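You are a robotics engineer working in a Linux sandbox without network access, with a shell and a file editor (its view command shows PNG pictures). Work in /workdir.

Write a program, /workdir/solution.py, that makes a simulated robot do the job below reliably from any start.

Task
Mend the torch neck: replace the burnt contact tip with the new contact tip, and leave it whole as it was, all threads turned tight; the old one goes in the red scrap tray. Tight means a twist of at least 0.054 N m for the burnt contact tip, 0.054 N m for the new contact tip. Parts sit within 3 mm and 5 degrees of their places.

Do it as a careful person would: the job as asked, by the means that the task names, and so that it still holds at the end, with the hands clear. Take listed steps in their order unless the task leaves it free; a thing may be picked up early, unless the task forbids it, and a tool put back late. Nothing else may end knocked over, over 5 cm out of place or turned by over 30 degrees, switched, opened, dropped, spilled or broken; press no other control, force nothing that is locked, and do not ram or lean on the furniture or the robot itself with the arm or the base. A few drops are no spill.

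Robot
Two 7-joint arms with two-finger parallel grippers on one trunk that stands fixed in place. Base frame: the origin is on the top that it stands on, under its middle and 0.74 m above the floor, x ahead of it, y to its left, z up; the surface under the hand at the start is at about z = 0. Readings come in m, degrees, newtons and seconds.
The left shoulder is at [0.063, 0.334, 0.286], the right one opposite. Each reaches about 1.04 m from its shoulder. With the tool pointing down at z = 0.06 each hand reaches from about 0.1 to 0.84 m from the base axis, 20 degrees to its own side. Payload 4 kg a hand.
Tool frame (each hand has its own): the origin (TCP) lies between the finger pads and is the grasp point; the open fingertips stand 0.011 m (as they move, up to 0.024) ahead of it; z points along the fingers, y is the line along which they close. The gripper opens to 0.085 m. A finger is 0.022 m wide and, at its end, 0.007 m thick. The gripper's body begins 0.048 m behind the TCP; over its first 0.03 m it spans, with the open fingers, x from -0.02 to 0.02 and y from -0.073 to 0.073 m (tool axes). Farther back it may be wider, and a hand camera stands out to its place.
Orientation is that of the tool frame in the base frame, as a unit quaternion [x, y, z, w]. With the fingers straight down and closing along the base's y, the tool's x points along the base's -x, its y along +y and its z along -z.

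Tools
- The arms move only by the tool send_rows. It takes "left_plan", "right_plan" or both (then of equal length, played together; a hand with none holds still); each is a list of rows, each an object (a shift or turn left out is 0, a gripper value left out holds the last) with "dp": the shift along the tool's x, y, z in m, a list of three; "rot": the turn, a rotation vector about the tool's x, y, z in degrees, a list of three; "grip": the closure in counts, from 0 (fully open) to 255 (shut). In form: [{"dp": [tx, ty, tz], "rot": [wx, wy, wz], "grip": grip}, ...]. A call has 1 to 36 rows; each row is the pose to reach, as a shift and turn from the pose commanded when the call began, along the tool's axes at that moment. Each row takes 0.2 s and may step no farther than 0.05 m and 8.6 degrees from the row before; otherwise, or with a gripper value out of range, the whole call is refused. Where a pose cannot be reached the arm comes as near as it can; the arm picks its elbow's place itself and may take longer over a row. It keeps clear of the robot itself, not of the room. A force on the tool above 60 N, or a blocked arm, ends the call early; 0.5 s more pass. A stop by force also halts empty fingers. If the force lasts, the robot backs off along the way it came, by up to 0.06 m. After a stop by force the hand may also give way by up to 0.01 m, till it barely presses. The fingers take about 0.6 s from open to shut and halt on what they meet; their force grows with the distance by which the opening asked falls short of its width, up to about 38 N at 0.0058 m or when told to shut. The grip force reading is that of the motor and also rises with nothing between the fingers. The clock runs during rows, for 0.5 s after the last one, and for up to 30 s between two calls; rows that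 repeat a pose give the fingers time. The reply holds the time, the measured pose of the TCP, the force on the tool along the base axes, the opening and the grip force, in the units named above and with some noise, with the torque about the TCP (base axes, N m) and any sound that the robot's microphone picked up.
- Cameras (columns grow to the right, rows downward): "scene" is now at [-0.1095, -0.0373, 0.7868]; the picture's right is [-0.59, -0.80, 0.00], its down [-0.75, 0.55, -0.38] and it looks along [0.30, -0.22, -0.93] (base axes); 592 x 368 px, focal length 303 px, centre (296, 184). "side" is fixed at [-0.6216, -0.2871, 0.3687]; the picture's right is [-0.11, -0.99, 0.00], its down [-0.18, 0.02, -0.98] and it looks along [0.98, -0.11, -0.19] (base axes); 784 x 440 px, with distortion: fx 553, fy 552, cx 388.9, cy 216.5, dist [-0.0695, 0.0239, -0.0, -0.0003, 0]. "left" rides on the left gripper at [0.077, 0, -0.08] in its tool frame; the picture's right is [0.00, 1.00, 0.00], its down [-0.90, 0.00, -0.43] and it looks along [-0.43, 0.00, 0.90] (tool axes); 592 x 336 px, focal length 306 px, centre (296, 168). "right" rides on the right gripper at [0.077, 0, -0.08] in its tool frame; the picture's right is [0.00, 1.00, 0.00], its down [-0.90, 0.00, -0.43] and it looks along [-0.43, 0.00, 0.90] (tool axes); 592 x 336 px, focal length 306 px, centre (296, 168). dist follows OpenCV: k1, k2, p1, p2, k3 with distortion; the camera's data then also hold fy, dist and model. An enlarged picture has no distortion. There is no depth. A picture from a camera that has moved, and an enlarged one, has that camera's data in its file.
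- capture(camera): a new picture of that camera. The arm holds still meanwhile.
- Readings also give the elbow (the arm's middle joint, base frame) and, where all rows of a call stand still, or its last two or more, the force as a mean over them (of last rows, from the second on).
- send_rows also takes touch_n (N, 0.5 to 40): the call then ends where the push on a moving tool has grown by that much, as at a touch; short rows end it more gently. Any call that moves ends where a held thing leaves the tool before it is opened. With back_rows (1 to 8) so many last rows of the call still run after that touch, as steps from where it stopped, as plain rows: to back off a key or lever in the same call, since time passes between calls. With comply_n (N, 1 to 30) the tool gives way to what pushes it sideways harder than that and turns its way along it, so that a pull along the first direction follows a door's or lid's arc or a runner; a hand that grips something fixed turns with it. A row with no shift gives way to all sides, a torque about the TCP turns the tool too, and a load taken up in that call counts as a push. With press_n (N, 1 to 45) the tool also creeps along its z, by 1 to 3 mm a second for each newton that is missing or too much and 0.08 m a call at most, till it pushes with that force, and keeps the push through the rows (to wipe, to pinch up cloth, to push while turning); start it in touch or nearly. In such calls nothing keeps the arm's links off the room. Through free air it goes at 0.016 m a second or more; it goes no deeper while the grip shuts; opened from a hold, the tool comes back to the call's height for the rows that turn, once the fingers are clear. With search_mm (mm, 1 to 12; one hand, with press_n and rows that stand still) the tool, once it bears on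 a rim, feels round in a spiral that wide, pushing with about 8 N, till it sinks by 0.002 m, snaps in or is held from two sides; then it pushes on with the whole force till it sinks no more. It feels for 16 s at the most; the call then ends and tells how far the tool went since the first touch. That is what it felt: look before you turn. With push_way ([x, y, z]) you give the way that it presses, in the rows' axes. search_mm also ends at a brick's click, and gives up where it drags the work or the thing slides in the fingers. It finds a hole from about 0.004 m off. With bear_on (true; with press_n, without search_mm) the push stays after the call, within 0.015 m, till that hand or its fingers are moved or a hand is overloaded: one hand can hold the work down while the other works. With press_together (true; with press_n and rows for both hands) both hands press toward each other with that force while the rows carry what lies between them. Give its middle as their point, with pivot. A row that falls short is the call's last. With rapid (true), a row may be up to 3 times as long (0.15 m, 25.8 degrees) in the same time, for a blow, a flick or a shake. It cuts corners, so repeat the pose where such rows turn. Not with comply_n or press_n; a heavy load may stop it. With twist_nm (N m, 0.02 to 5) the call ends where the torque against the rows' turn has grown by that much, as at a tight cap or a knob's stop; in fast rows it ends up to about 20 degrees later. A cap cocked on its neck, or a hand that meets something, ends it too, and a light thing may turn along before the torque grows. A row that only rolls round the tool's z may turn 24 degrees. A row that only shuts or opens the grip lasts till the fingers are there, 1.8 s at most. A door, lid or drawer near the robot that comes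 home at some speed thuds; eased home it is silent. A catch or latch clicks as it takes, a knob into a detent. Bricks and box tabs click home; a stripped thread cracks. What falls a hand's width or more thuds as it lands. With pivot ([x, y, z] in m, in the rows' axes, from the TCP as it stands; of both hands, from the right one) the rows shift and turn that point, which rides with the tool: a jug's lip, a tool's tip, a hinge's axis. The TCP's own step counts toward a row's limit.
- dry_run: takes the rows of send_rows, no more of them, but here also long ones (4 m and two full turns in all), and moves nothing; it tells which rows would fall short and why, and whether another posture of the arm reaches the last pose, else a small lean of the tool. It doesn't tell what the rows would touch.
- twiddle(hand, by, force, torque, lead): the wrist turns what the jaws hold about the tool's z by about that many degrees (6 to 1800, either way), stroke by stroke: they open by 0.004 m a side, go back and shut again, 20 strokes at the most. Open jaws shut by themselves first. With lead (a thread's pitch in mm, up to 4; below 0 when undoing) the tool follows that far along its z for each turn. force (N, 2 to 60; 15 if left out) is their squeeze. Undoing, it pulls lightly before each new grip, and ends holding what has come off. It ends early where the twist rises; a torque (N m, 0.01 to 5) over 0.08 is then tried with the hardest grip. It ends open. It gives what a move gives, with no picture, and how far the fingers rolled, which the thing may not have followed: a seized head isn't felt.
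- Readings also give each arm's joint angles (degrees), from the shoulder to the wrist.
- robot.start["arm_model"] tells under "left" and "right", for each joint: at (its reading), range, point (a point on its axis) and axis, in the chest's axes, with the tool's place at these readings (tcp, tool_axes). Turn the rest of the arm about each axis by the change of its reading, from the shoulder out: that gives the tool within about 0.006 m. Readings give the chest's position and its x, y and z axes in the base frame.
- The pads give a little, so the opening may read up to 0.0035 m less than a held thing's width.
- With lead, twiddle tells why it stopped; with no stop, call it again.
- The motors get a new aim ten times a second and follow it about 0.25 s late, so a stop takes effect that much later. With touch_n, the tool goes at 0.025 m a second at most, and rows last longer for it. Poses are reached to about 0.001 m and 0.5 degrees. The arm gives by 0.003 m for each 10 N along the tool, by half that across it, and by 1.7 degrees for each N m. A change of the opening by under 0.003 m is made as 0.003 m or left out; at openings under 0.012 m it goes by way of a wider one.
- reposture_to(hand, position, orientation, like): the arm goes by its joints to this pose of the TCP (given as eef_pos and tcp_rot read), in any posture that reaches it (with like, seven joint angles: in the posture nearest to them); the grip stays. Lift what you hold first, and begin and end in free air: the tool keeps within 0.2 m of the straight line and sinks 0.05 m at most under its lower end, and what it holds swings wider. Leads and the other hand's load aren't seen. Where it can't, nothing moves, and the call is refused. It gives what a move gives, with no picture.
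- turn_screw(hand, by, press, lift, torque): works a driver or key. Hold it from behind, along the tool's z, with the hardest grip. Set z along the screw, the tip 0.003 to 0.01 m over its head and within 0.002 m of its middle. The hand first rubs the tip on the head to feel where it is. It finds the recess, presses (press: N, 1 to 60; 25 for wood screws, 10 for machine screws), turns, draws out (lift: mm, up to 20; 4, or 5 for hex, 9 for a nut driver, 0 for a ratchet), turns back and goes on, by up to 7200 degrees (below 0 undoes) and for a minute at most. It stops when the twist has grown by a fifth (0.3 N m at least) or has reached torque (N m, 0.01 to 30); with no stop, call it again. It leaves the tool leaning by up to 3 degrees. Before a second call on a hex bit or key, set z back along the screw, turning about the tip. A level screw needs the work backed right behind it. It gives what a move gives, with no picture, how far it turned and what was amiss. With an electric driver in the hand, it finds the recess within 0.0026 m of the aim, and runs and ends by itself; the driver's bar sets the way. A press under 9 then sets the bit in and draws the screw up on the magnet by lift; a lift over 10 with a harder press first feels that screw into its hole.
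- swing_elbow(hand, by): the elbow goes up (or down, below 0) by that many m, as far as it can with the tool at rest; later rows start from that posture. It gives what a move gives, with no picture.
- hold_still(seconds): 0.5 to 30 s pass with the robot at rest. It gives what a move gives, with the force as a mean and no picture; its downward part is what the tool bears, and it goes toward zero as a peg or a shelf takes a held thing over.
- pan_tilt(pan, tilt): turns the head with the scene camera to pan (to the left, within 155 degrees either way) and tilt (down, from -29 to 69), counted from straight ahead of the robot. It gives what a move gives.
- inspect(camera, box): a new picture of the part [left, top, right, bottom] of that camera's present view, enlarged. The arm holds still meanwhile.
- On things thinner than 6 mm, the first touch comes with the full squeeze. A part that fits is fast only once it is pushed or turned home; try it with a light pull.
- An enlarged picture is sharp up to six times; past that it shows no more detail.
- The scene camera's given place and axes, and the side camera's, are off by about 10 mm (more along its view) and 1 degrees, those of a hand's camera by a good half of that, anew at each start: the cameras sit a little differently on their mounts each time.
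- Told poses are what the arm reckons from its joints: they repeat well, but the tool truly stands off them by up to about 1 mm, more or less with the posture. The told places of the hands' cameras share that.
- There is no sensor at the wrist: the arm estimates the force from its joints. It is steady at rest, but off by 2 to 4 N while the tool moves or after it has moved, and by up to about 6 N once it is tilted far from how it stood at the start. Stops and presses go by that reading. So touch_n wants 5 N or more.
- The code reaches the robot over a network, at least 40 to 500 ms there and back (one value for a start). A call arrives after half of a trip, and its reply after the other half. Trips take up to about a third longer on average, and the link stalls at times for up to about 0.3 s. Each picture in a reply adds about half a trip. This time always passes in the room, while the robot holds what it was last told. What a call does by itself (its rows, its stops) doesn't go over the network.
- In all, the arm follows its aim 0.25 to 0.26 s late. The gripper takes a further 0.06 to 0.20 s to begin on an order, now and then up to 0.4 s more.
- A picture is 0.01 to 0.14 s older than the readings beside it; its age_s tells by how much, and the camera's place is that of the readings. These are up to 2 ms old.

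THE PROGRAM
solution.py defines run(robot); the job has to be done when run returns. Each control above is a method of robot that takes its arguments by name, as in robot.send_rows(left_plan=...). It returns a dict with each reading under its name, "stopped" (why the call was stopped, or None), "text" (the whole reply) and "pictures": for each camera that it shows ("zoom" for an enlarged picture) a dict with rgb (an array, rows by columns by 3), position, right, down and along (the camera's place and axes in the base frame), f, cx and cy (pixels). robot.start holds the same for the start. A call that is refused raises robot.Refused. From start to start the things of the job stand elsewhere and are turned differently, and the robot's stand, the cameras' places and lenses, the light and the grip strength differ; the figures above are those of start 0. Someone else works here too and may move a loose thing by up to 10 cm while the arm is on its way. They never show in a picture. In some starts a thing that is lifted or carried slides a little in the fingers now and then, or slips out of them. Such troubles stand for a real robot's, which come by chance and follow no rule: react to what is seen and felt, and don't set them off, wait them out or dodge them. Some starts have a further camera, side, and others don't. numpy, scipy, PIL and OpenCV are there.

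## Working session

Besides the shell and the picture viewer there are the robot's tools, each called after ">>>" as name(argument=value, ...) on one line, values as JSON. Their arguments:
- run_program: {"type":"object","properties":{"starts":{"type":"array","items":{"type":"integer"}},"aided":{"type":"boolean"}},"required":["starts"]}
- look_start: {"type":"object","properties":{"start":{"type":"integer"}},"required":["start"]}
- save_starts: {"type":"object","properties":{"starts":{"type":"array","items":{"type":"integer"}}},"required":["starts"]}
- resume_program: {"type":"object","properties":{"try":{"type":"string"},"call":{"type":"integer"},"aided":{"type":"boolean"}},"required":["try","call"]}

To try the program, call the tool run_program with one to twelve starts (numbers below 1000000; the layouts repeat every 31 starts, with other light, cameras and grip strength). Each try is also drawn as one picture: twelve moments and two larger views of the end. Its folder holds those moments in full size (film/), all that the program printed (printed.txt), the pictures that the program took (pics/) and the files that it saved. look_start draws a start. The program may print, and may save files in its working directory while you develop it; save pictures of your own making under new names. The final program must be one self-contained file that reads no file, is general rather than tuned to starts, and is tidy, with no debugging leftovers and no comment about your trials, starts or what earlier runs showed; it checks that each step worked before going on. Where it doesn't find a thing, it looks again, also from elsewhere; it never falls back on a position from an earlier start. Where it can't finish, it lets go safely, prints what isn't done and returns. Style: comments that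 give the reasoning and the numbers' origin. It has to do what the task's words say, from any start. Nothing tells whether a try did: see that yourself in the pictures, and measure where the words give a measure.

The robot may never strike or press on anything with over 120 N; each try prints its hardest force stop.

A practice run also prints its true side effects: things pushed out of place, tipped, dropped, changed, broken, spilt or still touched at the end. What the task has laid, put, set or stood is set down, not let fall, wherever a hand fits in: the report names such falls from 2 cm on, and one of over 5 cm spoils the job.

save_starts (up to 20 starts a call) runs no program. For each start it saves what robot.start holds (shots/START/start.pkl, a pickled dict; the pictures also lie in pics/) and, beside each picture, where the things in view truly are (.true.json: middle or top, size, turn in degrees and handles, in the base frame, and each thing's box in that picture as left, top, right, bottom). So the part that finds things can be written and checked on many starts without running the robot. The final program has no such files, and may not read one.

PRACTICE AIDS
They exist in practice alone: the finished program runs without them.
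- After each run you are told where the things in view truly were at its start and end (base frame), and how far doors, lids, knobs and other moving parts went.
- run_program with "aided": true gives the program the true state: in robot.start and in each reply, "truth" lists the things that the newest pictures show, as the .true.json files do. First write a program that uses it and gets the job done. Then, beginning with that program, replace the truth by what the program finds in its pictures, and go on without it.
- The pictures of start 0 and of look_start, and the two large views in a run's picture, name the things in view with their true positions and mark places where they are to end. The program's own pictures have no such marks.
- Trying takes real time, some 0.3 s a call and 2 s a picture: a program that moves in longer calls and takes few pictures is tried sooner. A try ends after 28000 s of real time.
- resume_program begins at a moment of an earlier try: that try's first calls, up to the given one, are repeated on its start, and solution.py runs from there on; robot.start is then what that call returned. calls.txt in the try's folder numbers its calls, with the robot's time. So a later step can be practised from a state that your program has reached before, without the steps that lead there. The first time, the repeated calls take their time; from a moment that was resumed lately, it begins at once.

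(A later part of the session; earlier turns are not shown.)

```bash
cd /workdir && cat src/d_find.py src/e_arm.py src/f_hold.py
```

```text
# ---------------------------------------------------------------- finding things

def rectangle(half_x, half_y, height, step):
    """Points round a level rectangle."""
    points = Solid([0, 0, height], [half_x, half_y, 0]).skin(step)
    return points[(np.abs(points[:, :2]) > np.array([half_x, half_y]) - 1e-9).any(1)]


# Each template takes the margin by which its points keep off the thing's edges.

def clamp_template(margin):
    """The leaflet's drawings of the clamp fail on the wood round it."""
    return [(rectangle(PLATE[0] - margin - 0.002, PLATE[1] - margin - 0.002, PLATE[2], 0.012), 'black'),
            (rectangle(0.026 - margin, 0.02 - margin, 0.04, 0.012), 'teal'),
            (rectangle(PLATE[0] + 2 * margin, PLATE[1] + 2 * margin, 0.005, 0.012), 'wood')]


def tray_template(margin):
    return [(rectangle(TRAY_HALF[0] - margin, TRAY_HALF[1] - margin, TRAY_HEIGHT, 0.01), 'red'),
            (rectangle(TRAY_HALF[0] - margin, TRAY_HALF[1] - margin, 0.002, 0.01), 'red'),
            (rectangle(TRAY_HALF[0] + margin, TRAY_HALF[1] + margin, TRAY_HEIGHT, 0.01), 'not red')]


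def holder_template(margin):
    """The block is as tan as the bench; its hole and its two steel tabs give it away."""
    ends = np.array([[x, y, 1] for x in (1, -1) for y in (1, -1)])
    inset = min(margin, 0.005)
    return [(ring(0.005 - min(margin, 0.004), 0.016, n=6), 'black'),
            (np.vstack([ends * [x, 0.0115 - inset, 0.004] for x in (0.034, 0.047 - inset)]), 'not wood'),
            (np.vstack([ring(r, 0.016, n=8) for r in (0.006 + margin, 0.018)]), 'wood'),
            (np.vstack([ends * [0.04, 0.0115 + margin, 0.002], ends * [0.047 + margin, 0.005, 0.002]]), 'wood')]


def leaflet_template(margin):
    """Paper along the rim, wood outside the low edges, and teal drawings, which the floor hasn't."""
    def on_board(xs, ups):
        return np.array([[x, up, 0] for x in xs for up in ups]) @ BOARD_AXES.T
    across, sides = np.linspace(-0.19, 0.19, 12), np.array([1, -1])
    paper = np.vstack([on_board(across, [margin]), on_board(across[::2], [0.1, 0.2, BOARD_LENGTH - 0.02])])
    return [(paper, 'not wood'),
            (on_board(sides * (BOARD_HALF - margin), np.linspace(0.02, 0.28, 8)), 'not wood'),
            (on_board(across, [-1.5 * margin]), 'wood'),
            (on_board(sides * (BOARD_HALF + margin), np.linspace(0.0, 0.1, 6)), 'wood'),
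            (on_board([-0.14, 0, 0.14], [0.06, 0.18]), 'near teal')]


def part_template(part, height, margin):
    """A lying part has its colour along its axis, and not beside it or past its ends."""
    along, radii = part.profile[:, ::3]
    past_ends = along[[0, -1]] * (1 + 3 * margin / part.length)
    outline = np.hstack([(along, radii + margin), (along, -radii - margin), (past_ends, [0, 0])])
    inside, outside = (np.column_stack([x, y, np.full(len(x), height)]) for x, y in ((0.9 * along, 0 * along), outline))
    return [(inside, part.marks[0]), (outside, 'not ' + part.marks[0])]


def distinct(points, apart):
    """The points in their order, but for those near an earlier one."""
    points, kept = np.reshape(points, (-1, 3)), []
    while len(points):
        kept.append(points[0])
        points = points[np.linalg.norm(points[:, :2] - points[0, :2], axis=1) > apart]
    return kept


def by_distance(points, middle):
    return sorted(points, key=lambda point: np.linalg.norm(point - middle))


def best_match(views, template, seeds, reach, step, yaws, least):
    """The best pose near any of the seeds, or None if nothing there scores enough."""
    found = [search(views, template, pose_grid(seed, reach, step, yaws), step, yaws[1] - yaws[0])
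             for seed in distinct(seeds, reach) if np.hypot(seed[0], seed[1]) < WORKING_RANGE]
    pose, score = best_fit(found + [(None, -1)])
    return pose if score > least else None


# The seeds' limits bracket the true areas: 25 cm2 for the teal block, 108 for the tray and 0.9 for the holder's hole.
# The least scores let a thing pass that is half hidden. The holder has the least colour, so it needs the most.

def find_clamp(views):
    seeds = [seed for view in views for seed in view.blobs('teal', 0.04, 3e-4, 8e-3)]
    return best_match(views, clamp_template, seeds, 0.024, 0.008, np.arange(0, 180, 15), 0.25)


def find_tray(views):
    seeds = [seed for view in views for seed in view.blobs('red', 0.015, 1.5e-3, 2.5e-2)]
    return best_match(views, tray_template, seeds, 0.05, 0.01, np.arange(0, 180, 15), 0.3)


def find_holder(views):
    seeds = [seed for view in views for seed in view.blobs('black', 0.016, 2e-5, 1.3e-4)]
    seeds = np.array(distinct(seeds, 0.004)).reshape(-1, 3)
    seeds = seeds[match(views, holder_template(0.004)[::2], seeds * [1, 1, 0], 0.001) > 0.2] if len(seeds) else []
    return best_match(views, holder_template, seeds, 0.004, 0.004, np.arange(0, 180, 10), 0.45)


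def find_leaflet(views, clamp):
    """It stands within reading range of the work, and faces it."""
    poses = pose_grid(clamp, 0.5, 0.025, np.arange(0, 360, 10))
    to_work = clamp[:2] - poses[:, :2]
    ahead = to_work[:, 0] * np.sin(np.radians(poses[:, 2])) - to_work[:, 1] * np.cos(np.radians(poses[:, 2]))
    pose, score = search(views, leaflet_template, poses[ahead > 0.04], 0.025, 10, rounds=4)
    return pose if score > 0.25 else None


def clamp_outlines(pose, look, nozzle_on):
    """The plate, its screw heads and the nozzle's dark mouth. The first, wide pass uses the black plate alone."""
    fine = look == 'dim'
    groups = [(look, [box(-PLATE[0], PLATE[0], -PLATE[1], PLATE[1], 0, PLATE[2])]),
              ('bright' if fine else None, [ring(0.0052, 0.0127, x, y, 16) for x, y in SCREWS]),
              (None, [box(-0.029, 0.029, -0.023, 0.023, 0.01, 0.05),
                      np.vstack([ring(0.016, 0.05), ring(0.016, 0.12), ring(0.011, 0.136)])])]
    if fine and nozzle_on:
        groups.append((look, [NOZZLE_MOUTH + (NOZZLE_SEAT + NOZZLE.length / 2) * UP]))
    return [(look, [place(piece, pose) for piece in pieces]) for look, pieces in groups]


def fit_camera_and_clamp(views, clamp):
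    """The hand camera's mounting error and the clamp's pose, from views with the hand turned different ways.

    The error turns with the hand and the clamp doesn't, which tells them apart."""
    numbers = np.append(np.zeros(6), clamp)
    # A hand camera sits about 5 mm and half a degree off its given place, and more along its view.
    spread = [0.004, 0.004, 0.008, 0.007, 0.007, 0.007, 0.01, 0.01, 3]
    for look, reaches in (('black', (0.02, 0.016, 0.012, 0.008, 0.004)), ('dim', (0.006, 0.004, 0.002, 0.001, 0.001))):
        numbers, support = fit_outlines(
            lambda x: ([view.remounted(x[:6]) for view in views], clamp_outlines(x[6:], look, True)),
            numbers, spread, reaches)
    return numbers[:6], numbers[6:], support


def fit_part(views, part, pose, shift, lean, reaches=(0.004, 0.002, 0.001, 0.0006)):
    """A part's pose near the given one, and its support. `shift` (m) and `lean` (degrees) are how far off it may be."""
    axes, (look, pieces, haze) = any_frame(pose[1]), part.silhouette(pose)
    spread = np.array([*(np.ones(3) * shift), np.radians(lean), np.radians(lean)])
    if haze:
        # A hazy edge tells neither height nor slope. It is also easily matched, so its support counts cubed.
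        views, axes, spread[2:4] = [view.over_bench() for view in views], frame(pose[1], UP), 1e-5

    def posed(numbers):
        return numbers[:3], unit(axes @ [numbers[3], numbers[4], 1])

    def scene(numbers):
        middle, axis = posed(numbers)
        return views, [(look, [middle + piece @ frame(axis, axes[:, 0]).T for piece in pieces])]
    numbers, support = fit_outlines(scene, [*pose[0], 0, 0], spread, np.maximum(reaches, haze))
    return posed(numbers), support ** (3 if haze else 1)


def best_fit(fits):
    return max(fits, key=lambda fit: fit[1])


def colour_share(view, part, pose):
    """How much of a part in this pose is in sight, and has the part's colour there."""
    inset = 0.15 if upright(pose) else 0.5      # a standing nozzle has its colour on the rim alone
    _, pieces, haze = part.silhouette(pose)
    inner = np.vstack([piece[::4] + inset * (piece.mean(0) - piece[::4]) for piece in pieces])
    points = pose[0] + inner @ any_frame(pose[1]).T
    colours = view.sample(part.marks[-1 if upright(pose) else 0], view.project(points))
    return np.mean(np.nan_to_num(colours) * (view.over_bench() if haze else view).shows(points))


def merit(view, part, pose, support):
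    """How well a fitted pose explains the picture."""
    if colour_share(view, part, pose) < 0.4:
        return 0.0
    if upright(pose):
        return support - 0.15   # on its end a part has a short outline, which is more easily matched
    if part is NOZZLE:
        # The soot on its mouth tells its ends apart.
        band = pose[0] + np.outer(np.linspace(0.034, 0.038, 4), pose[1]) + 0.01 * UP
        return support + 0.25 * np.nan_to_num(view.sample('sooty', view.project(band))).mean()
    return support


def recognise(view, part, point, bench):
    """The pose of the part that shows round this point, on its side or on its end; None if it isn't there.

    Its colour gives a first guess, and outlines are fitted from that and from all headings. Shade and
    neighbours may take away half of a true outline, hence the low bar for the support."""
    low = bench.landing(view, point, 0.6 * part.width)
    poses = pose_grid(low, 0.5 * part.length, 0.1 * part.length, np.arange(0, 360, 15))
    (x, y, heading), _ = search([view], functools.partial(part_template, part, low[2]), poses, 0.1 * part.length, 15, 2)
    middle = bench.landing(view, np.array([x, y, low[2]]), 0.6 * part.width)

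    def either_way(middle, heading):
        return [part.lying(middle + shift * level(heading), heading + flip, bench.floor_at)
                for flip in (0, 180) for shift in (-0.004, 0, 0.004)]
    guesses = either_way(middle, heading) + [part.lying(low, heading, bench.floor_at) for heading in range(0, 360, 30)]
    for height in np.array([0.5, 0.95]) * part.length:
        high = bench.landing(view, point, height)
        guesses.append(part.standing(high, bench.floor_at(high[None])[0]))

    def best(poses, *how):
        fits = [fit_part([view], part, pose, *how) for pose in poses]
        return best_fit((pose, merit(view, part, pose, support)) for pose, support in fits)
    pose, _ = best(guesses, (0.006, 0.006, 0.002), 10, (0.006, 0.004, 0.002))
    settled = [] if upright(pose) else either_way(pose[0], bearing(pose[1]))
    pose, support = best([pose] + settled, (0.003, 0.003, 0.002), 5)
    return pose if support > 0.42 else None


# ---------------------------------------------------------------- reach, clearance and routes

class Chain:
    """One arm's joints. All methods work on many postures at once; angles are in radians."""

    def __init__(self, start, side):
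        model = start['arm_model'][side]
        origin, axes = np.array(start['chest position']), np.array(start['chest axes']).T
        self.zero, self.limits = np.radians(model['at']), np.radians(model['range'])
        self.ways = np.array([unit(axes @ way) for way in model['axis']])
        self.points = origin + np.array(model['point']) @ axes.T
        self.tcp = origin + axes @ model['tcp']
        self.tool = Rotation.from_matrix(axes @ np.array(model['tool_axes']).T).as_matrix()
        self.shoulder = np.append(self.points[0, :2], self.points[1, 2])
        self.upper_arm, self.forearm = np.linalg.norm(np.diff(self.points[1::2], axis=0), axis=1)
        foot = self.shoulder * [1, 1, 0]
        self.column = [Solid.rod(foot, self.shoulder, 0.048),
                       Solid.rod(self.shoulder - 0.08 * UP, self.shoulder + 0.06 * UP, 0.066)]

    def forward(self, joints):
        """TCP, tool axes, and a point and the direction of each joint's axis."""
        angles = np.atleast_2d(joints) - self.zero
        axes, shift = np.broadcast_to(np.eye(3), (len(angles), 3, 3)), 0
        points, ways = np.empty((2, len(angles), 7, 3))
        for i in range(7):
            points[:, i], ways[:, i] = axes @ self.points[i] + shift, axes @ self.ways[i]
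            axes = axes @ Rotation.from_rotvec(angles[:, i, None] * self.ways[i]).as_matrix()
            shift = points[:, i] - axes @ self.points[i]
        return axes @ self.tcp + shift, axes @ self.tool, points, ways

    def posture(self, tcp, tool, swivel=0.0):
        """Joint angles for these tool poses, and how far (rad) they keep from their stops; below 0 if out of reach.

        The third joint swivels the elbow out of the upright plane and is given. Newton's method aims
        the tool with five others, and the last one then rolls it."""
        out, free = tcp - WRIST_SETBACK * tool[..., 2] - self.shoulder, [0, 1, 3, 4, 5]
        joints = np.tile(np.radians([0, 35, 0, 90, 0, 55, 0]), (len(tcp), 1))     # elbow up, tool straight down
        joints[:, 0], joints[:, 2] = self.ways[0, 2] * np.arctan2(out[:, 1], out[:, 0]), swivel
        for _ in range(14):
            now_tcp, now_tool, points, ways = self.forward(joints)
            aim = now_tool[..., 2]
            miss = np.hstack([tcp - now_tcp, WRIST_SETBACK * (tool[..., 2] - aim)])
            rates = np.concatenate([np.cross(ways, now_tcp[:, None] - points),
                                    np.cross(ways, WRIST_SETBACK * aim[:, None])], axis=2)[:, free]
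            damped = rates @ rates.transpose(0, 2, 1) + 1e-5 * np.eye(5)
            change = np.linalg.solve(damped, rates @ miss[..., None])[..., 0]
            joints[:, free] += change * np.minimum(1, 0.4 / (np.abs(change).max(1, keepdims=True) + 1e-9))
        joints[:, 6] = np.arctan2((np.cross(now_tool[..., 0], tool[..., 0]) * ways[:, 6]).sum(1),
                                  (now_tool[..., 0] * tool[..., 0]).sum(1))
        joints = wrapped(joints)
        slack = np.minimum(joints - self.limits[:, 0], self.limits[:, 1] - joints).min(1)
        return joints, np.where(np.linalg.norm(miss, axis=1) < 0.001, slack, -1.0)

    def easy_posture(self, solids, tcp, tool):
        """A posture for a few poses close together, clear of stops and solids and with the elbow as high as that
        allows. It is given for the first of them; None if there is none."""
        for swivel in np.radians([0, -15, 15, -30, 30, -45, 45]):
            joints, slack = self.posture(tcp, tool, swivel)
            points = self.forward(joints)[2]
            if slack.min() > JOINT_MARGIN and self.links_clearance(solids, points[:, 3], points[:, 5]).min() > 0.005:
                return joints[0]
        return None

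    def raised_elbow(self, tcp, tool):
        """Elbow and wrist with the elbow at its highest, and the slack (m) that the arm then has.

        The elbow's limit keeps the wrist 0.243 m from the shoulder, the wrist bends 117 degrees, and the
        arm can't get round the pole, which it meets 115 degrees from straight ahead. Margins are kept from these."""
        wrist = tcp - WRIST_SETBACK * tool[..., 2]
        span = np.linalg.norm(wrist - self.shoulder, axis=-1, keepdims=True)
        out = (wrist - self.shoulder) / span
        rise = UP - out[..., 2:] * out
        along = (span ** 2 + self.upper_arm ** 2 - self.forearm ** 2) / (2 * span)
        aside = np.sqrt(np.maximum(self.upper_arm ** 2 - along ** 2, 0))
        elbow = self.shoulder + along * out + aside * rise / (np.linalg.norm(rise, axis=-1, keepdims=True) + 1e-9)
        bend = np.arccos(np.clip(((wrist - elbow) * tool[..., 2]).sum(-1) / self.forearm, -1, 1))
        swing = np.abs(np.arctan2(out[..., 1], out[..., 0]))
        slack = np.min([span[..., 0] - 0.265, self.upper_arm + self.forearm - 0.02 - span[..., 0],
                        0.2 * (np.radians(110) - bend), 0.4 * (np.radians(115) - swing)], axis=0)
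        return elbow, wrist, slack

    def links_clearance(self, solids, elbow, wrist):
        """Upper arm and forearm are taken as rows of balls of 60 mm radius."""
        shares = np.linspace(0, 1, 6)[:, None, None]
        balls = np.concatenate([elbow + 0.5 * shares * (self.shoulder - elbow), elbow + shares * (wrist - elbow)])
        return np.min([solid.distance(balls).min(0) for solid in solids], axis=0) - 0.06

    def solids(self, joints, opening):
        tcp, tool, points, _ = self.forward(joints)
        return [*self.column, Solid.rod(self.shoulder, points[0, 3], 0.056),
                Solid(points[0, 3], [0.062] * 3, rounding=0.062), Solid.rod(points[0, 3], points[0, 5], 0.054),
                *[solid.moved(tcp[0], tool[0]) for solid in HAND_BODY + finger_solids(opening)]]


@functools.cache
def hand_skins(opening):
    """Points on the hand's surface, piece by piece: dense on the fingers, which go into the tight places."""
    return ([solid.skin(0.004 if i % 5 < 2 else 0.01) for i, solid in enumerate(finger_solids(opening))]
            + [solid.grown(0.002).skin(0.016) for solid in HAND_BODY])


def clearance(solids, skins, tcp, tool, enough, overhead=1.0):
    """The least distance from the skins to the solids at each tool pose, counted up to `enough`."""
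    middles = np.array([skin.mean(0) for skin in skins])
    radii = np.array([np.linalg.norm(skin - middle, axis=1).max() for skin, middle in zip(skins, middles)])
    turned = tool.transpose(0, 2, 1)
    middles = tcp[:, None] + middles @ turned
    least = np.full(len(tcp), enough)
    for solid in solids:
        rough = solid.distance(middles)
        least = np.minimum(least, np.where(rough.min(1) < 0, rough.min(1) - 0.005, enough))
        for k in np.flatnonzero((rough - radii < least[:, None]).any(0)):
            near = np.flatnonzero((rough[:, k] - radii[k] < least) & (least > -0.005))
            if len(near):
                gaps = solid.distance(tcp[near, None] + skins[k] @ turned[near], overhead)
                least[near] = np.minimum(least[near], gaps.min(1))
    return least


def travel(start, goal):
    """Roughly how far the hand's outermost parts go between two postures."""
    return np.linalg.norm((goal - start) * JOINT_LEVERS, axis=-1)


def trace(corners, step):
    """Postures along straight legs between the corners, about a step (m) apart. The corners are among them."""
    return np.vstack([corners[:1]] + [np.linspace(a, b, int(travel(a, b) / step) + 2)[1:]
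                                      for a, b in zip(corners, corners[1:])])


def detours(chain, start, goal, count, spread, rng):
    """Courses from one posture to another over two random corners, one near each end and mostly above it."""
    ends = np.array([start, goal])
    shares = rng.uniform(0, 0.5, (count, 2, 3)) * (rng.random((count, 2, 3)) < 0.6)
    blends = (ends + (ends[::-1] - ends) * shares[..., [0, 0, 0, 0, 1, 1, 2]]).reshape(-1, 7)
    tcp, tool, _, _ = chain.forward(blends)
    size, lift = (np.repeat(rng.random((count, 1)), 2, 0) * most for most in (spread, 0.25))
    top = chain.forward(ends)[0][:, 2:].max() + size * lift
    tcp[:, :2] += size * rng.normal(0, 0.08, (len(tcp), 2))
    tcp[:, 2:] += (top - tcp[:, 2:]) * np.minimum(1, 2.5 * rng.random(size.shape))
    leans = np.cross(tool[..., 2], -UP) * np.minimum(size, 1) * rng.random(size.shape)
    leans += size * rng.normal(0, 0.15, tcp.shape)
    corners, slack = chain.posture(tcp, Rotation.from_rotvec(leans).as_matrix() @ tool, blends[:, 2])
    corners[:, 6] = blends[:, 6]
    pairs = corners.reshape(-1, 2, 7)[slack.reshape(-1, 2).min(1) > JOINT_MARGIN]
    return [np.array([start, *pair, goal]) for pair in pairs]


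def batches_of_courses(chain, trail, goal, rng):
    """Ever bolder courses from the trail's first posture. The last go back along it, to get out of a tight place."""
    yield [np.array([trail[0], goal])]
    for count, spread in ((50, 0.5), (120, 1.0), (250, 1.5)):
        yield detours(chain, trail[0], goal, count, spread, rng)
    yield [np.vstack([trail[:back], course]) for back in range(2, len(trail), 3)
           for course in detours(chain, trail[back], goal, 15, 1.0, rng)]


def plan_route(chain, solids, skins, trail, goal, keep_low, rng):
    """The corners of a short way to the goal that touches nothing, or None. The trail has the latest postures."""
    for courses in batches_of_courses(chain, trail, goal, rng):
        found = []
        for course in courses:
            tcp, tool, points, _ = chain.forward(trace(course, 0.014))
            cost = travel(course[:-1], course[1:]).sum() + 2 * keep_low * tcp[:, 2].max()
            if any(cost > best for best, _ in found):
                continue
            gaps = np.minimum(clearance(solids + chain.column, skins, tcp, tool, 0.025),
                              chain.links_clearance(solids, points[:, 3], points[:, 5]) + 0.005)
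            # The wanted gap grows from what the two ends have to 25 mm.
            steps = np.arange(len(gaps))
            wanted = np.minimum(0.025, np.minimum(gaps[0] + 0.002 * steps, gaps[-1] + 0.002 * steps[::-1]))
            lack = (wanted - gaps).max()
            if np.all(gaps > np.minimum(wanted - 0.001, 0.5 * wanted)) and (len(course) > 2 or lack < 0.003):
                found.append((cost + 25 * lack, course))
        if found:
            return min(found, key=lambda entry: entry[0])[1][1:]
    return None


# ---------------------------------------------------------------- ways to hold a part

@dataclasses.dataclass(eq=False)
class Hold:
    """The tool's pose in a part's frame, with the opening before and after the jaws shut."""
    tcp: np.ndarray
    tool: np.ndarray
    opening: float
    width: float

    @property
    def slant(self):
        """Degrees between the fingers and the part's axis; 0 is straight from its upper end."""
        return angle_between(-self.tool[:, 2], UP)

    def at(self, middles, frames):
        """The tool's poses for a part at these places and with these axes."""
        return middles + frames @ self.tcp, frames @ self.tool


def shank_hold(part, slant, dip):
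    """Pads on the shank, as low as the collar allows. Their lowest corner reaches `dip` past the axis."""
    cos, sin = np.cos(np.radians(slant)), np.sin(np.radians(slant))
    tool = frame([-sin, 0, -cos], np.array([cos, 0, -sin]))
    pad = Solid.spanning(-PAD_HALF_WIDTH, PAD_HALF_WIDTH, 0, 0, -PAD_LENGTH, 0).skin(0.0005) @ tool.T
    fingertip = np.array([-dip - pad[:, 0].min(), 0, 0])
    # In the plane of the pads a collar is 7.5 mm wide to each side; they keep 2.5 mm above it.
    fingertip[2] = part.shank[0] + 0.0025 - pad[np.abs(pad[:, 0] + fingertip[0]) < 0.0075, 2].min()
    opening = round(part.width + 0.014, 3)      # 7 mm to each side covers any error of aim, and keeps the hand slim
    return Hold(fingertip - fingertip_lead(part.width) * tool[:, 2], tool, opening, part.width)


def top_hold(part):
    return shank_hold(part, 0, PAD_HALF_WIDTH)


def slanted_holds(part, slants=(50, 54, 46, 58, 42, 62)):
    """Holds that take a lying part off the bench. With these slants the hand leans about as far there as it
    does when the part is upright."""
    return [shank_hold(part, slant, part.width / 2 - 0.0011) for slant in slants]


def spun_frames(pose, step=15):
    """A turned part may be held from any side: all round if it is upright, else from near above."""
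    if upright(pose):
        return np.array([frame(pose[1], level(spin)) for spin in range(0, 360, step)])
    return np.array([turn(pose[1], spin) @ frame(pose[1], UP) for spin in (0, 5, -5, 10, -10)])


def room(chain, solids, tcp, tool, openings, enough=0.012):
    """The least gap that hand and arm keep at each pose. Heights are known well and the hand comes down
    by feel, so a gap over something's top counts sixfold."""
    elbow, wrist, slack = chain.raised_elbow(tcp, tool)
    least = np.minimum(np.minimum(0.5 * slack, chain.links_clearance(solids, elbow, wrist) - 0.005), enough)
    for opening in openings:
        alive = np.flatnonzero(least > -0.005)
        gaps = clearance(solids + chain.column, hand_skins(opening), tcp[alive], tool[alive], enough, 6.0)
        least[alive] = np.minimum(least[alive], gaps)
    return least


def free_grips(chain, solids, part, pose, rng):
    """Grips that lift a lying part out of a tight place, best first, as (worth, tcp, tool, hold).

    Random grips are bred toward the most room. The pads may take any cylindrical stretch or the two
    end faces, a little off centre or askew, since shutting jaws draw the part into line."""
    axes, found = frame(pose[1], UP), []
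    skin = np.vstack([solid.skin(0.003) for solid in part.solids])
    kinds = [(2 * radius, (low, high), 0) for low, high, radius in part.cylinders if 2 * radius > 0.009]
    kinds.append((part.length, (0, 0), 90))
    for (width, (low, high), across), flip, spare in itertools.product(kinds, (0, 180), (0.004, 0.007)):
        opening = min(round(width + 2 * spare, 3), FULL_OPENING)
        square = frame([-1, 0, 0], -UP) @ turn(UP, across + flip)
        bearing_line = np.outer(np.linspace(low, high, 12) if not across else [-width / 2, width / 2], UP)
        # Genes: slant, lean and skew (degrees), and the fingertips' place in the part's frame.
        middle = [(angle_between(pose[1], UP) - 90) * (not across), 0, 0, -0.003, 0, (low + high) / 2]
        spread = np.array([8 if across else 22, 16, 8, 0.002, 0.004 if across else 0.001, 0.002 if across else 0.008])
        genes = middle + spread * rng.normal(size=(600, 6))
        for generation in range(12):
            tool = Rotation.from_euler('ZXY', genes[:, [1, 2, 0]], degrees=True).as_matrix() @ square

            def from_fingertips(points):
                return np.moveaxis((points - genes[:, None, 3:]) @ tool, -1, 0)
            x, y, z = from_fingertips(bearing_line)
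            borne = ((np.abs(x) < PAD_HALF_WIDTH - 0.0015) & (z < -0.0015)).mean(1)
            x, y, z = from_fingertips(skin)
            swept = (np.abs(x) < PAD_HALF_WIDTH + 0.0015) & (z < 0.0015)
            valid = borne > 0.9 if across else borne * (high - low) >= min(0.005, 0.9 * (high - low))
            if not across:
                valid &= ~(swept & (np.hypot(skin[:, 0], skin[:, 1]) > width / 2 + 0.001)).any(1)
            keep = np.flatnonzero(valid & (np.abs(genes[:, 2]) < 22))
            if not len(keep):
                break
            tcp = pose[0] + (genes[keep, 3:] - fingertip_lead(width) * tool[keep, :, 2]) @ axes.T
            gaps = np.minimum(room(chain, solids, tcp, axes @ tool[keep], (opening, width), 0.007),
                              opening / 2 - (np.abs(y) * swept).max(1)[keep])
            firmness = np.minimum(borne[keep] * (high - low), 0.012) if not across else 0.006
            # Room comes first: 1 mm of it is worth 7 mm more of the part between the pads, or 33 degrees of skew.
            worth = gaps + 0.15 * firmness - 3e-5 * np.abs(genes[keep, :3]) @ [0.3, 0.5, 1]
            order = np.argsort(-worth)[:10]
            best, best_tool = genes[keep[order[0]]], tool[keep[order[0]]]
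            offspring = np.repeat(genes[keep[order]], 15, 0)
            offspring += 0.6 * 0.85 ** generation * spread * rng.normal(size=offspring.shape)
            genes = np.vstack([genes[keep[order]], offspring])
        else:
            if gaps[order[0]] > 0.0005:
                held_tool = turn(UP, best[1]) @ turn([0, 1, 0], best[0] * (not across)) @ square
                fingertips = best[3:] - held_tool[:, 1] * (best[3:] @ held_tool[:, 1])
                hold = Hold(fingertips - fingertip_lead(width) * held_tool[:, 2], held_tool, opening, width)
                found.append((worth[order[0]], tcp[order[0]], axes @ best_tool, hold))
    return sorted(found, key=lambda grip: -grip[0])
```

```bash
cd /workdir && cat src/g_bench.py src/h_hand.py
```

```text
# ---------------------------------------------------------------- what is known of the workplace

class Bench:
    def __init__(self):
        self.clamp = self.leaflet = self.holder = self.tray = None    # each (x, y, yaw)
        self.robot = POLE + HEAD
        self.wall = []
        self.parts = {}             # the pose of each part whose place is known
        self.last_seen = {}         # and where the others last were
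        self.sightings = collections.defaultdict(list)      # the close-ups of each part where it now is
        self.overviews = []
        self.surface = self.spots = np.zeros((0, 3))

    def forget(self, part):
        """Takes a part's place as no longer known, and returns where it last was."""
        if part in self.parts:
            self.last_seen[part], self.sightings[part] = self.parts.pop(part), []
        return self.last_seen.get(part)

    def solids(self, *without):
        solids = self.robot + self.wall
        for shape, pose in ((CLAMP, self.clamp), (NECK, self.clamp), (LEAFLET, self.leaflet),
                            (HOLDER, self.holder), (TRAY, self.tray)):
            if pose is not None and shape not in without:
                solids = solids + [solid.placed(pose) for solid in shape]
        for part, pose in self.parts.items():
            if part not in without:
                solids = solids + part.solids_at(pose)
        return solids

    def gap_at(self, points, *without):
        return np.min([solid.distance(points) for solid in self.solids(*without)], axis=0)

    def standing_screens(self):
        """The tall things, behind which a part may be hidden."""
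        return [solid.placed(self.clamp) for solid in CLAMP[1:4] + NECK] + self.board()

    def board(self, margin=0.0):
        return [] if self.leaflet is None else [LEAFLET[0].grown(margin).placed(self.leaflet)]

    def floor_at(self, points):
        """The height of what a part would rest on at these points. Nothing 2 cm above them counts."""
        floors = np.zeros(len(points))
        if self.leaflet is not None:
            # A part may lean on the lowest 5 cm of the board.
            across, back, _ = ((points - self.leaflet * [1, 1, 0]) @ turn(UP, self.leaflet[2])).T
            on_board = (np.abs(across) < BOARD_HALF) & (back < 0.1)
            floors = np.clip(back * np.tan(np.radians(BOARD_SLOPE)), 0, 0.05) * on_board
        for shape, pose in ((CLAMP, self.clamp), (HOLDER, self.holder), (TRAY, self.tray)):
            for solid in shape if pose is not None else ():
                top = solid.centre[2] + solid.half[2]
                over = solid.placed(pose).distance(points * [1, 1, 0] + solid.centre[2] * UP) < 0
                floors = np.maximum(floors, top * (over & (points[:, 2] > top - 0.02)))
        return floors

    def landing(self, view, point, height):
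        """Where the line of sight to a point first comes within this height of what lies under it."""
        sight = view.on_level(view.project(point), np.arange(0.13, 0, -0.001)[:, None])
        return sight[np.argmax(sight[:, 2] <= self.floor_at(sight) + height)]

    def over_neck(self, pose):
        """The clamp's block keeps the middle of any part that lies on the bench farther off than this."""
        return np.linalg.norm(pose[0][:2] - self.clamp[:2]) < 0.02

    def in_tray(self, point):
        return TRAY[0].placed(self.tray).distance(point * [1, 1, 0]) < -0.002

    def map_spots(self, columns):
        """Places on the bench where something may be set down: seen to be wood, and 6 cm from the bench's
        edge, from other people's things and from whatever no picture shows."""
        grid, self.wall = pose_grid(self.clamp, 0.5, 0.01, [0.0]), []
        known = np.min([self.gap_at(grid)] + [solid.distance(grid) for solid in columns], axis=0) < 0.02
        wood = np.max([view.votes('wood', grid, 1)[0] for view in self.overviews], axis=0) > 0.3
        side = int(np.sqrt(len(grid)))
        inland = distance_transform_edt(np.pad((known | wood).reshape(side, side), 1))[1:-1, 1:-1] * 0.01
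        self.surface, self.spots = grid[inland.ravel() > 0.02], grid[wood & (inland.ravel() > 0.06)]
        self.wall_off(columns)

    def bears(self, point):
        """Whether the point is over the bench. The mapped surface ends 2 cm short of the edge."""
        return np.linalg.norm(self.surface[:, :2] - point[:2], axis=1).min() < 0.035

    def open_spots(self, gap, *without):
        return self.spots[self.gap_at(self.spots + 0.003 * UP, *without) > gap]

    def wall_off(self, arm_solids):
        """Behind the leaflet there may be a wall. Stay short of the leaflet's back, of these parts of the robot, or
        3 cm (the head camera's error) short of the bench's edge, whichever is farthest."""
        if self.leaflet is None:
            return
        back = level(self.clamp[2] + 90)
        back *= np.sign(back[:2] @ (self.leaflet[:2] - self.clamp[:2]))
        things = arm_solids + [solid.placed(self.leaflet) for solid in LEAFLET]
        farthest = max((points @ back).max(initial=-1)
                       for points in [self.spots + 0.03 * back] + [solid.skin(0.05) for solid in things])
        self.wall = [Solid(back * (farthest + 0.5), [0.5, 2, 2], turn(UP, bearing(back)))]


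def best_turns(chain, solids, hold, pose, enough=0.02):
    """The tool's poses for a hold on a part at this pose, with the room that each has; roomiest first.
    The turns to either side count a little too, since the pose may yet be corrected."""
    tcp, tool = hold.at(pose[0], spun_frames(pose, 10))
    gaps = room(chain, solids, tcp, tool, (hold.opening, hold.width), enough)
    if upright(pose):
        gaps = 0.7 * gaps + 0.3 * np.minimum(gaps, np.minimum(np.roll(gaps, 1), np.roll(gaps, -1)))
    return [(gaps[i], tcp[i], tool[i]) for i in np.argsort(-gaps.round(4), kind='stable')]


def staging_poses(chain, bench, part, holds, near, shunned=()):
    """Poses on the open bench from which one of these holds can take the part, best first and unlike each other.

    The part may roll a little when it is let go, so the neighbouring headings must do as well."""
    spots, headings, solids = bench.open_spots(0.025, part), np.arange(0, 360, 15), bench.solids(part)
    lying = [part.lying(np.zeros(3), heading) for heading in headings]
    middles = (spots[:, None] + lying[0][0] + np.zeros((len(headings), 1))).reshape(-1, 3)
    frames = np.tile([frame(axis, UP) for _, axis in lying], (len(spots), 1, 1))
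    holds = [min(holds, key=lambda hold: hold.slant), max(holds, key=lambda hold: hold.slant)]
    each = [room(chain, solids, *hold.at(middles, frames), [hold.opening], 0.03) for hold in holds]
    gaps = np.max(each, axis=0).reshape(len(spots), len(headings))
    gaps = 0.5 * gaps + 0.5 * np.minimum(gaps, np.minimum(np.roll(gaps, 1, 1), np.roll(gaps, -1, 1)))
    way = np.linalg.norm(spots - near * [1, 1, 0], axis=1) + np.linalg.norm(spots[:, :2] - bench.clamp[:2], axis=1)
    worth = np.where(gaps > 0.006, gaps - 0.02 * way[:, None], -np.inf).ravel()

    def strike(pose):
        worth[(np.linalg.norm(middles - pose[0], axis=1) < 0.035) & (frames[..., 2] @ pose[1] > 0.9)] = -np.inf
    for pose in shunned:
        strike(pose)
    while np.isfinite(worth.max(initial=-np.inf)):
        i = np.argmax(worth)
        pose, hold = (middles[i], frames[i, :, 2]), holds[int(each[1][i] > each[0][i])]
        strike(pose)
        rolled = np.array([turn(UP, by) @ frames[i] for by in (0, -10, 10)])
        if chain.easy_posture(solids, *hold.at(pose[0], rolled)) is not None:
            yield pose


# ---------------------------------------------------------------- the working hand

class Setback(Exception):
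    """Something went otherwise than planned; the step can be tried again."""


class NoWay(Setback):
    """The arm found no clear way to where it was to go."""


class Hand:
    def __init__(self, robot, side, bench):
        self.robot, self.side, self.bench = robot, side, bench
        self.chain = Chain(robot.start, side)
        self.rng = np.random.default_rng(0)
        self.part = self.hold = None    # what it holds, and how
        self.trail = []                 # the postures that it came by, latest first
        self.camera_error, self.tint = np.zeros(6), None
        self.lens = View(robot.start['pictures'][side], None)
        self.note(robot.start)

    def note(self, reply):
        self.told, self.stopped = reply['text'], reply['stopped']
        self.read(reply)

    def read(self, reply):
        self.tcp = np.array(reply[self.side + '_eef_pos'])
        self.tool = Rotation.from_quat(reply[self.side + '_tcp_rot']).as_matrix()
        self.joints = np.radians(reply[self.side + '_joint angles'])
        self.width = reply[self.side + '_gripper_width']

    # ---- jaws

    def rest(self):
        """Lets the arm come to rest. The jaws shut further if their load has slipped out."""
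        self.read(self.robot.hold_still(seconds=0.5))
        if self.part and self.width < self.part.width / 2:
            part, self.part = self.part, None
            self.bench.last_seen[part] = self.part_pose()
            raise Setback(f'the {part.name} slipped out of the fingers')

    def moved(self, reply):
        self.note(reply)
        if self.part and (self.stopped or self.width < self.part.width / 2):
            self.rest()

    def send(self, rows, **options):
        self.moved(self.robot.send_rows(**{self.side + '_plan': rows}, **options))

    def part_pose(self):
        axes = self.tool @ self.hold.tool.T
        return self.tcp - axes @ self.hold.tcp, axes[:, 2]

    def set_opening(self, opening):
        if abs(opening - self.width) > 0.001:
            self.send([{'grip': int(np.clip(round(255 * (1 - opening / FULL_OPENING)), 0, 255))}])

    def grasp(self, part, hold):
        self.send([{'grip': 255}])
        if self.width < part.width - 0.0055:    # the pads give by up to 3.5 mm
            self.set_opening(hold.opening)
            return False
        self.part, self.hold = part, hold
        self.bench.forget(part)
        return True

    def release(self):
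        self.bench.parts[self.part], self.part = self.part_pose(), None
        self.set_opening(max(self.hold.opening, self.width + 0.01))

    def skins(self):
        skins = hand_skins(round(self.width, 3))
        if self.part:
            skins = skins + [(solid.skin(0.005) - self.hold.tcp) @ self.hold.tool for solid in self.part.solids]
        return skins

    # ---- short moves

    def rows(self, tcps, tools):
        """Rows count from the pose last commanded. Reckoning them from the measured one makes up for the sag."""
        turns = Rotation.from_matrix(self.tool.T @ tools).as_rotvec(degrees=True)
        return [{'dp': list(shift), 'rot': list(rot)} for shift, rot in zip((tcps - self.tcp) @ self.tool, turns)]

    def straight_rows(self, tcp, tool, step):
        """Rows of this length to a pose, turning at most 8 degrees each."""
        whole = Rotation.from_matrix(self.tool.T @ tool).as_rotvec()
        count = max(min(np.linalg.norm(tcp - self.tcp) / step, 36), np.degrees(np.linalg.norm(whole)) / 8, 1)
        shares = np.linspace(0, 1, int(np.ceil(count)) + 1)[1:, None]
        tools = self.tool @ Rotation.from_rotvec(shares * whole).as_matrix()
        return self.rows(self.tcp + shares * (tcp - self.tcp), tools)

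    def allows(self, rows):
        """Whether the robot, which keeps its own distance from its body, would follow these rows."""
        return 'every row is in reach' in self.robot.dry_run(**{self.side + '_plan': rows})['text']

    def slide(self, tcp, tool=None, step=0.02, **options):
        """A short straight move. The joints stick within a millimetre, so fine aiming is done on the way."""
        self.send(self.straight_rows(tcp, self.tool if tool is None else tool, step), **options)

    def feel(self, tcp, force=6.0):
        """Goes straight there unless it touches something first, and returns how far short it stopped.

        The force reading drifts by 2 to 4 N in motion, so an early touch is tried again, harder."""
        way = unit(tcp - self.tcp)
        self.slide(tcp, step=0.002, touch_n=force)
        if self.stopped and (tcp - self.tcp) @ way > 0.007:
            self.slide(tcp, step=0.002, touch_n=force + 3)
        return (tcp - self.tcp) @ way

    def feel_in(self):
        """Feels round in a spiral till the held part sinks into its place. It finds that from 5 mm off."""
        self.send([{}] * 2, press_n=6, search_mm=5, push_way=list(-UP @ self.tool))

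    def way_out(self, tcp, tool, opening, length, *without):
        """The roomier way to or from a grip: along the fingers, or upward within the plane of the pads."""
        ways = [-length * tool[:, 2], length * unit(UP - tool[:, 1] * tool[2, 1])]
        gaps = [clearance(self.bench.solids(*without), hand_skins(opening), np.linspace(tcp, tcp + way, 8)[1:],
                          np.tile(tool, (7, 1, 1)), 0.008).min() for way in ways]
        return ways[int(gaps[1] > gaps[0] + 0.001)]

    def withdraw(self, length, *without):
        self.slide(self.tcp + self.way_out(self.tcp, self.tool, round(self.width, 3), length, *without))

    # ---- long moves

    def efforts(self, tcps, tools):
        """How far the arm has to go to each of these poses."""
        return travel(self.joints, self.chain.posture(np.array(tcps), np.array(tools))[0])

    def ranked(self, turns, least=0.003, plenty=0.012, like=None):
        """Of these (gap, tcp, tool), the poses with enough room: any with the axes `like` first, then the handiest."""
        turns = [option for option in turns if option[0] > least]
        if not turns:
            return []
        gaps, tcps, tools = zip(*turns)
        costs = self.efforts(tcps, tools) - 80 * np.minimum(gaps, plenty)
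        if like is not None:
            costs -= 100 * (np.abs(np.array(tools) - like).max((1, 2)) < 0.08)
        return [turns[i][1:] for i in np.argsort(costs)]

    def swing(self, joints, tcp, tool):
        """One leg of a route. Close to its own body the robot refuses to go by its joints, but follows rows."""
        self.trail = [self.joints] + self.trail[:15]
        try:
            self.moved(self.robot.reposture_to(hand=self.side, position=list(tcp), like=list(np.degrees(joints)),
                                               orientation=list(Rotation.from_matrix(tool).as_quat())))
        except self.robot.Refused:
            tcps, tools, _, _ = self.chain.forward(trace(np.array([self.joints, joints]), 0.013))
            shares = np.linspace(0, 1, len(tcps))[:, None]
            rows = self.rows(tcps + (1 - shares) * (self.tcp - tcps[0]) + shares * (tcp - tcps[-1]), tools)[1:]
            if len(rows) > 36 or not self.allows(rows):
                return False
            self.send(rows)
        if self.stopped:
            raise Setback(f'the arm was stopped on its way ({self.stopped})')
        return True

    def go(self, tcp, tool, then=None):
        """Goes there by a clear route. True if it got there, and can slide on to the point `then`.

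        Where the robot refuses a leg, the next route keeps wider of its body."""
        solids, then = [BENCH] + self.bench.solids(), tcp if then is None else then
        goal = self.chain.easy_posture(solids, np.array([tcp, then]), np.array([tool, tool]))
        for wider in (0, 0.015, 0.03) if goal is not None else ():
            body = [solid.grown(wider) for solid in self.bench.robot + self.chain.column] if wider else []
            corners = plan_route(self.chain, solids + body, self.skins(), [self.joints] + self.trail, goal,
                                 self.part is not None, self.rng)
            if corners is None:
                break
            if all(self.swing(*corner) for corner in zip(corners[:-1], *self.chain.forward(corners)[:2])):
                if self.swing(goal, tcp, tool):
                    return then is tcp or self.allows(self.straight_rows(then, tool, 0.02))
        return False

    def go_to_one(self, options, purpose):
        """Tries the options (hover point, tool axes, final point, anything) in turn, and returns the one taken."""
        for option in itertools.islice(options, 12):
            if self.go(*option[:3]):
                return option
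        raise NoWay(f'found no way to {purpose}')

    def begin_turn(self, hover, point, opening, spans, *without):
        """Hovers upright where the hand has room, at the point, to turn by one of these spans (degrees, to the
        left above 0). Returns its axes and that span."""
        tools = np.array([pointing_down(yaw) for yaw in range(0, 360, 10)])
        points = np.tile(point, (len(tools), 1))
        gaps = room(self.chain, self.bench.solids(*without), points, tools, [opening], 0.03)
        gaps[self.chain.posture(points, tools)[1] < JOINT_MARGIN] = -1
        for span in spans:
            least = np.min([np.roll(gaps, -np.sign(span) * k) for k in range(abs(span) // 10 + 1)], axis=0)
            for _, tool in self.ranked(zip(least, points, tools), 0.002, 0.015)[:6:2]:
                stroke = np.array([turn(UP, share * span) @ tool for share in np.linspace(0, 1, 9)])
                if self.go(hover, tool) and self.allows(self.rows(points[:9], stroke)):
                    return tool, span
        raise NoWay('found no room to turn the hand over the neck')

    # ---- its camera

    def view(self, picture, calibrated):
        """The told TCP and the nominal mount place the camera more steadily than the picture's own data."""
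        if self.tint is None:
            self.tint = bench_tint(picture)
        view = View(picture, self.tint)
        tool = view.axes @ CAMERA_AXES.T
        view.position = self.tcp + tool @ CAMERA_PLACE
        view.screens = [solid.moved(self.tcp, tool).grown(0.0005 if calibrated else 0.006)
                        for solid in finger_solids(self.width)]
        view.screens += [solid.grown(0.002) for solid in self.bench.robot + self.chain.column]
        return view.remounted(self.camera_error) if calibrated else view

    def overview(self, calibrated=True):
        self.rest()
        view = self.view(self.robot.capture(camera=self.side)['pictures'][self.side], calibrated)
        if self.part:
            view.screens += [solid.grown(0.004) for solid in self.part.solids_at(self.part_pose())]
        return view

    def close_up(self, point, radius, calibrated=True):
        """An enlarged picture of what lies within the radius of a point."""
        self.rest()
        self.lens.position, self.lens.axes = self.tcp + self.tool @ CAMERA_PLACE, self.tool @ CAMERA_AXES
        window = self.lens.remounted(self.camera_error).window(point, radius)
        return self.view(self.robot.inspect(camera=self.side, box=window)['pictures']['zoom'], calibrated)

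    def look_at(self, point, reach, avoiding=()):
        """Brings the camera to where it sees all round the point, steeply, and not as the given views did."""
        tools = np.tile(leaning_tools((18, 36), 45), (2, 1, 1))
        distances = np.repeat([reach, reach + 0.08], len(tools) // 2)
        sights = tools @ turn([0, 1, 0], -18)[:, 2]     # a little above the picture's middle, clear of the fingers
        eyes = point - distances[:, None] * sights
        tcps = eyes - tools @ CAMERA_PLACE
        solids = self.bench.solids()
        gaps = room(self.chain, solids, tcps, tools, [round(self.width, 3)], 0.02)
        around, efforts = point + ring(0.018, 0.004, n=8), self.efforts(tcps, tools)
        screens = [solid for solid in solids + self.chain.column if solid.distance(point) > 0.002]

        def cost(i):
            """In metres of the hand's travel: near, steep, roomy, unscreened and fresh views are worth a detour."""
            return (efforts[i] + 2 * distances[i] + 1.5 * sights[i, 2] - 10 * gaps[i]
                    + 1.5 * hidden(around, eyes[i], screens).mean()
                    + sum(angle_between(sights[i], point - view.position) < 22 for view in avoiding))
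        order = sorted(np.flatnonzero((gaps > 0.008) & (sights[:, 2] < -0.7)), key=cost)
        self.go_to_one(((tcps[i], tools[i], None) for i in order), 'look there')
```

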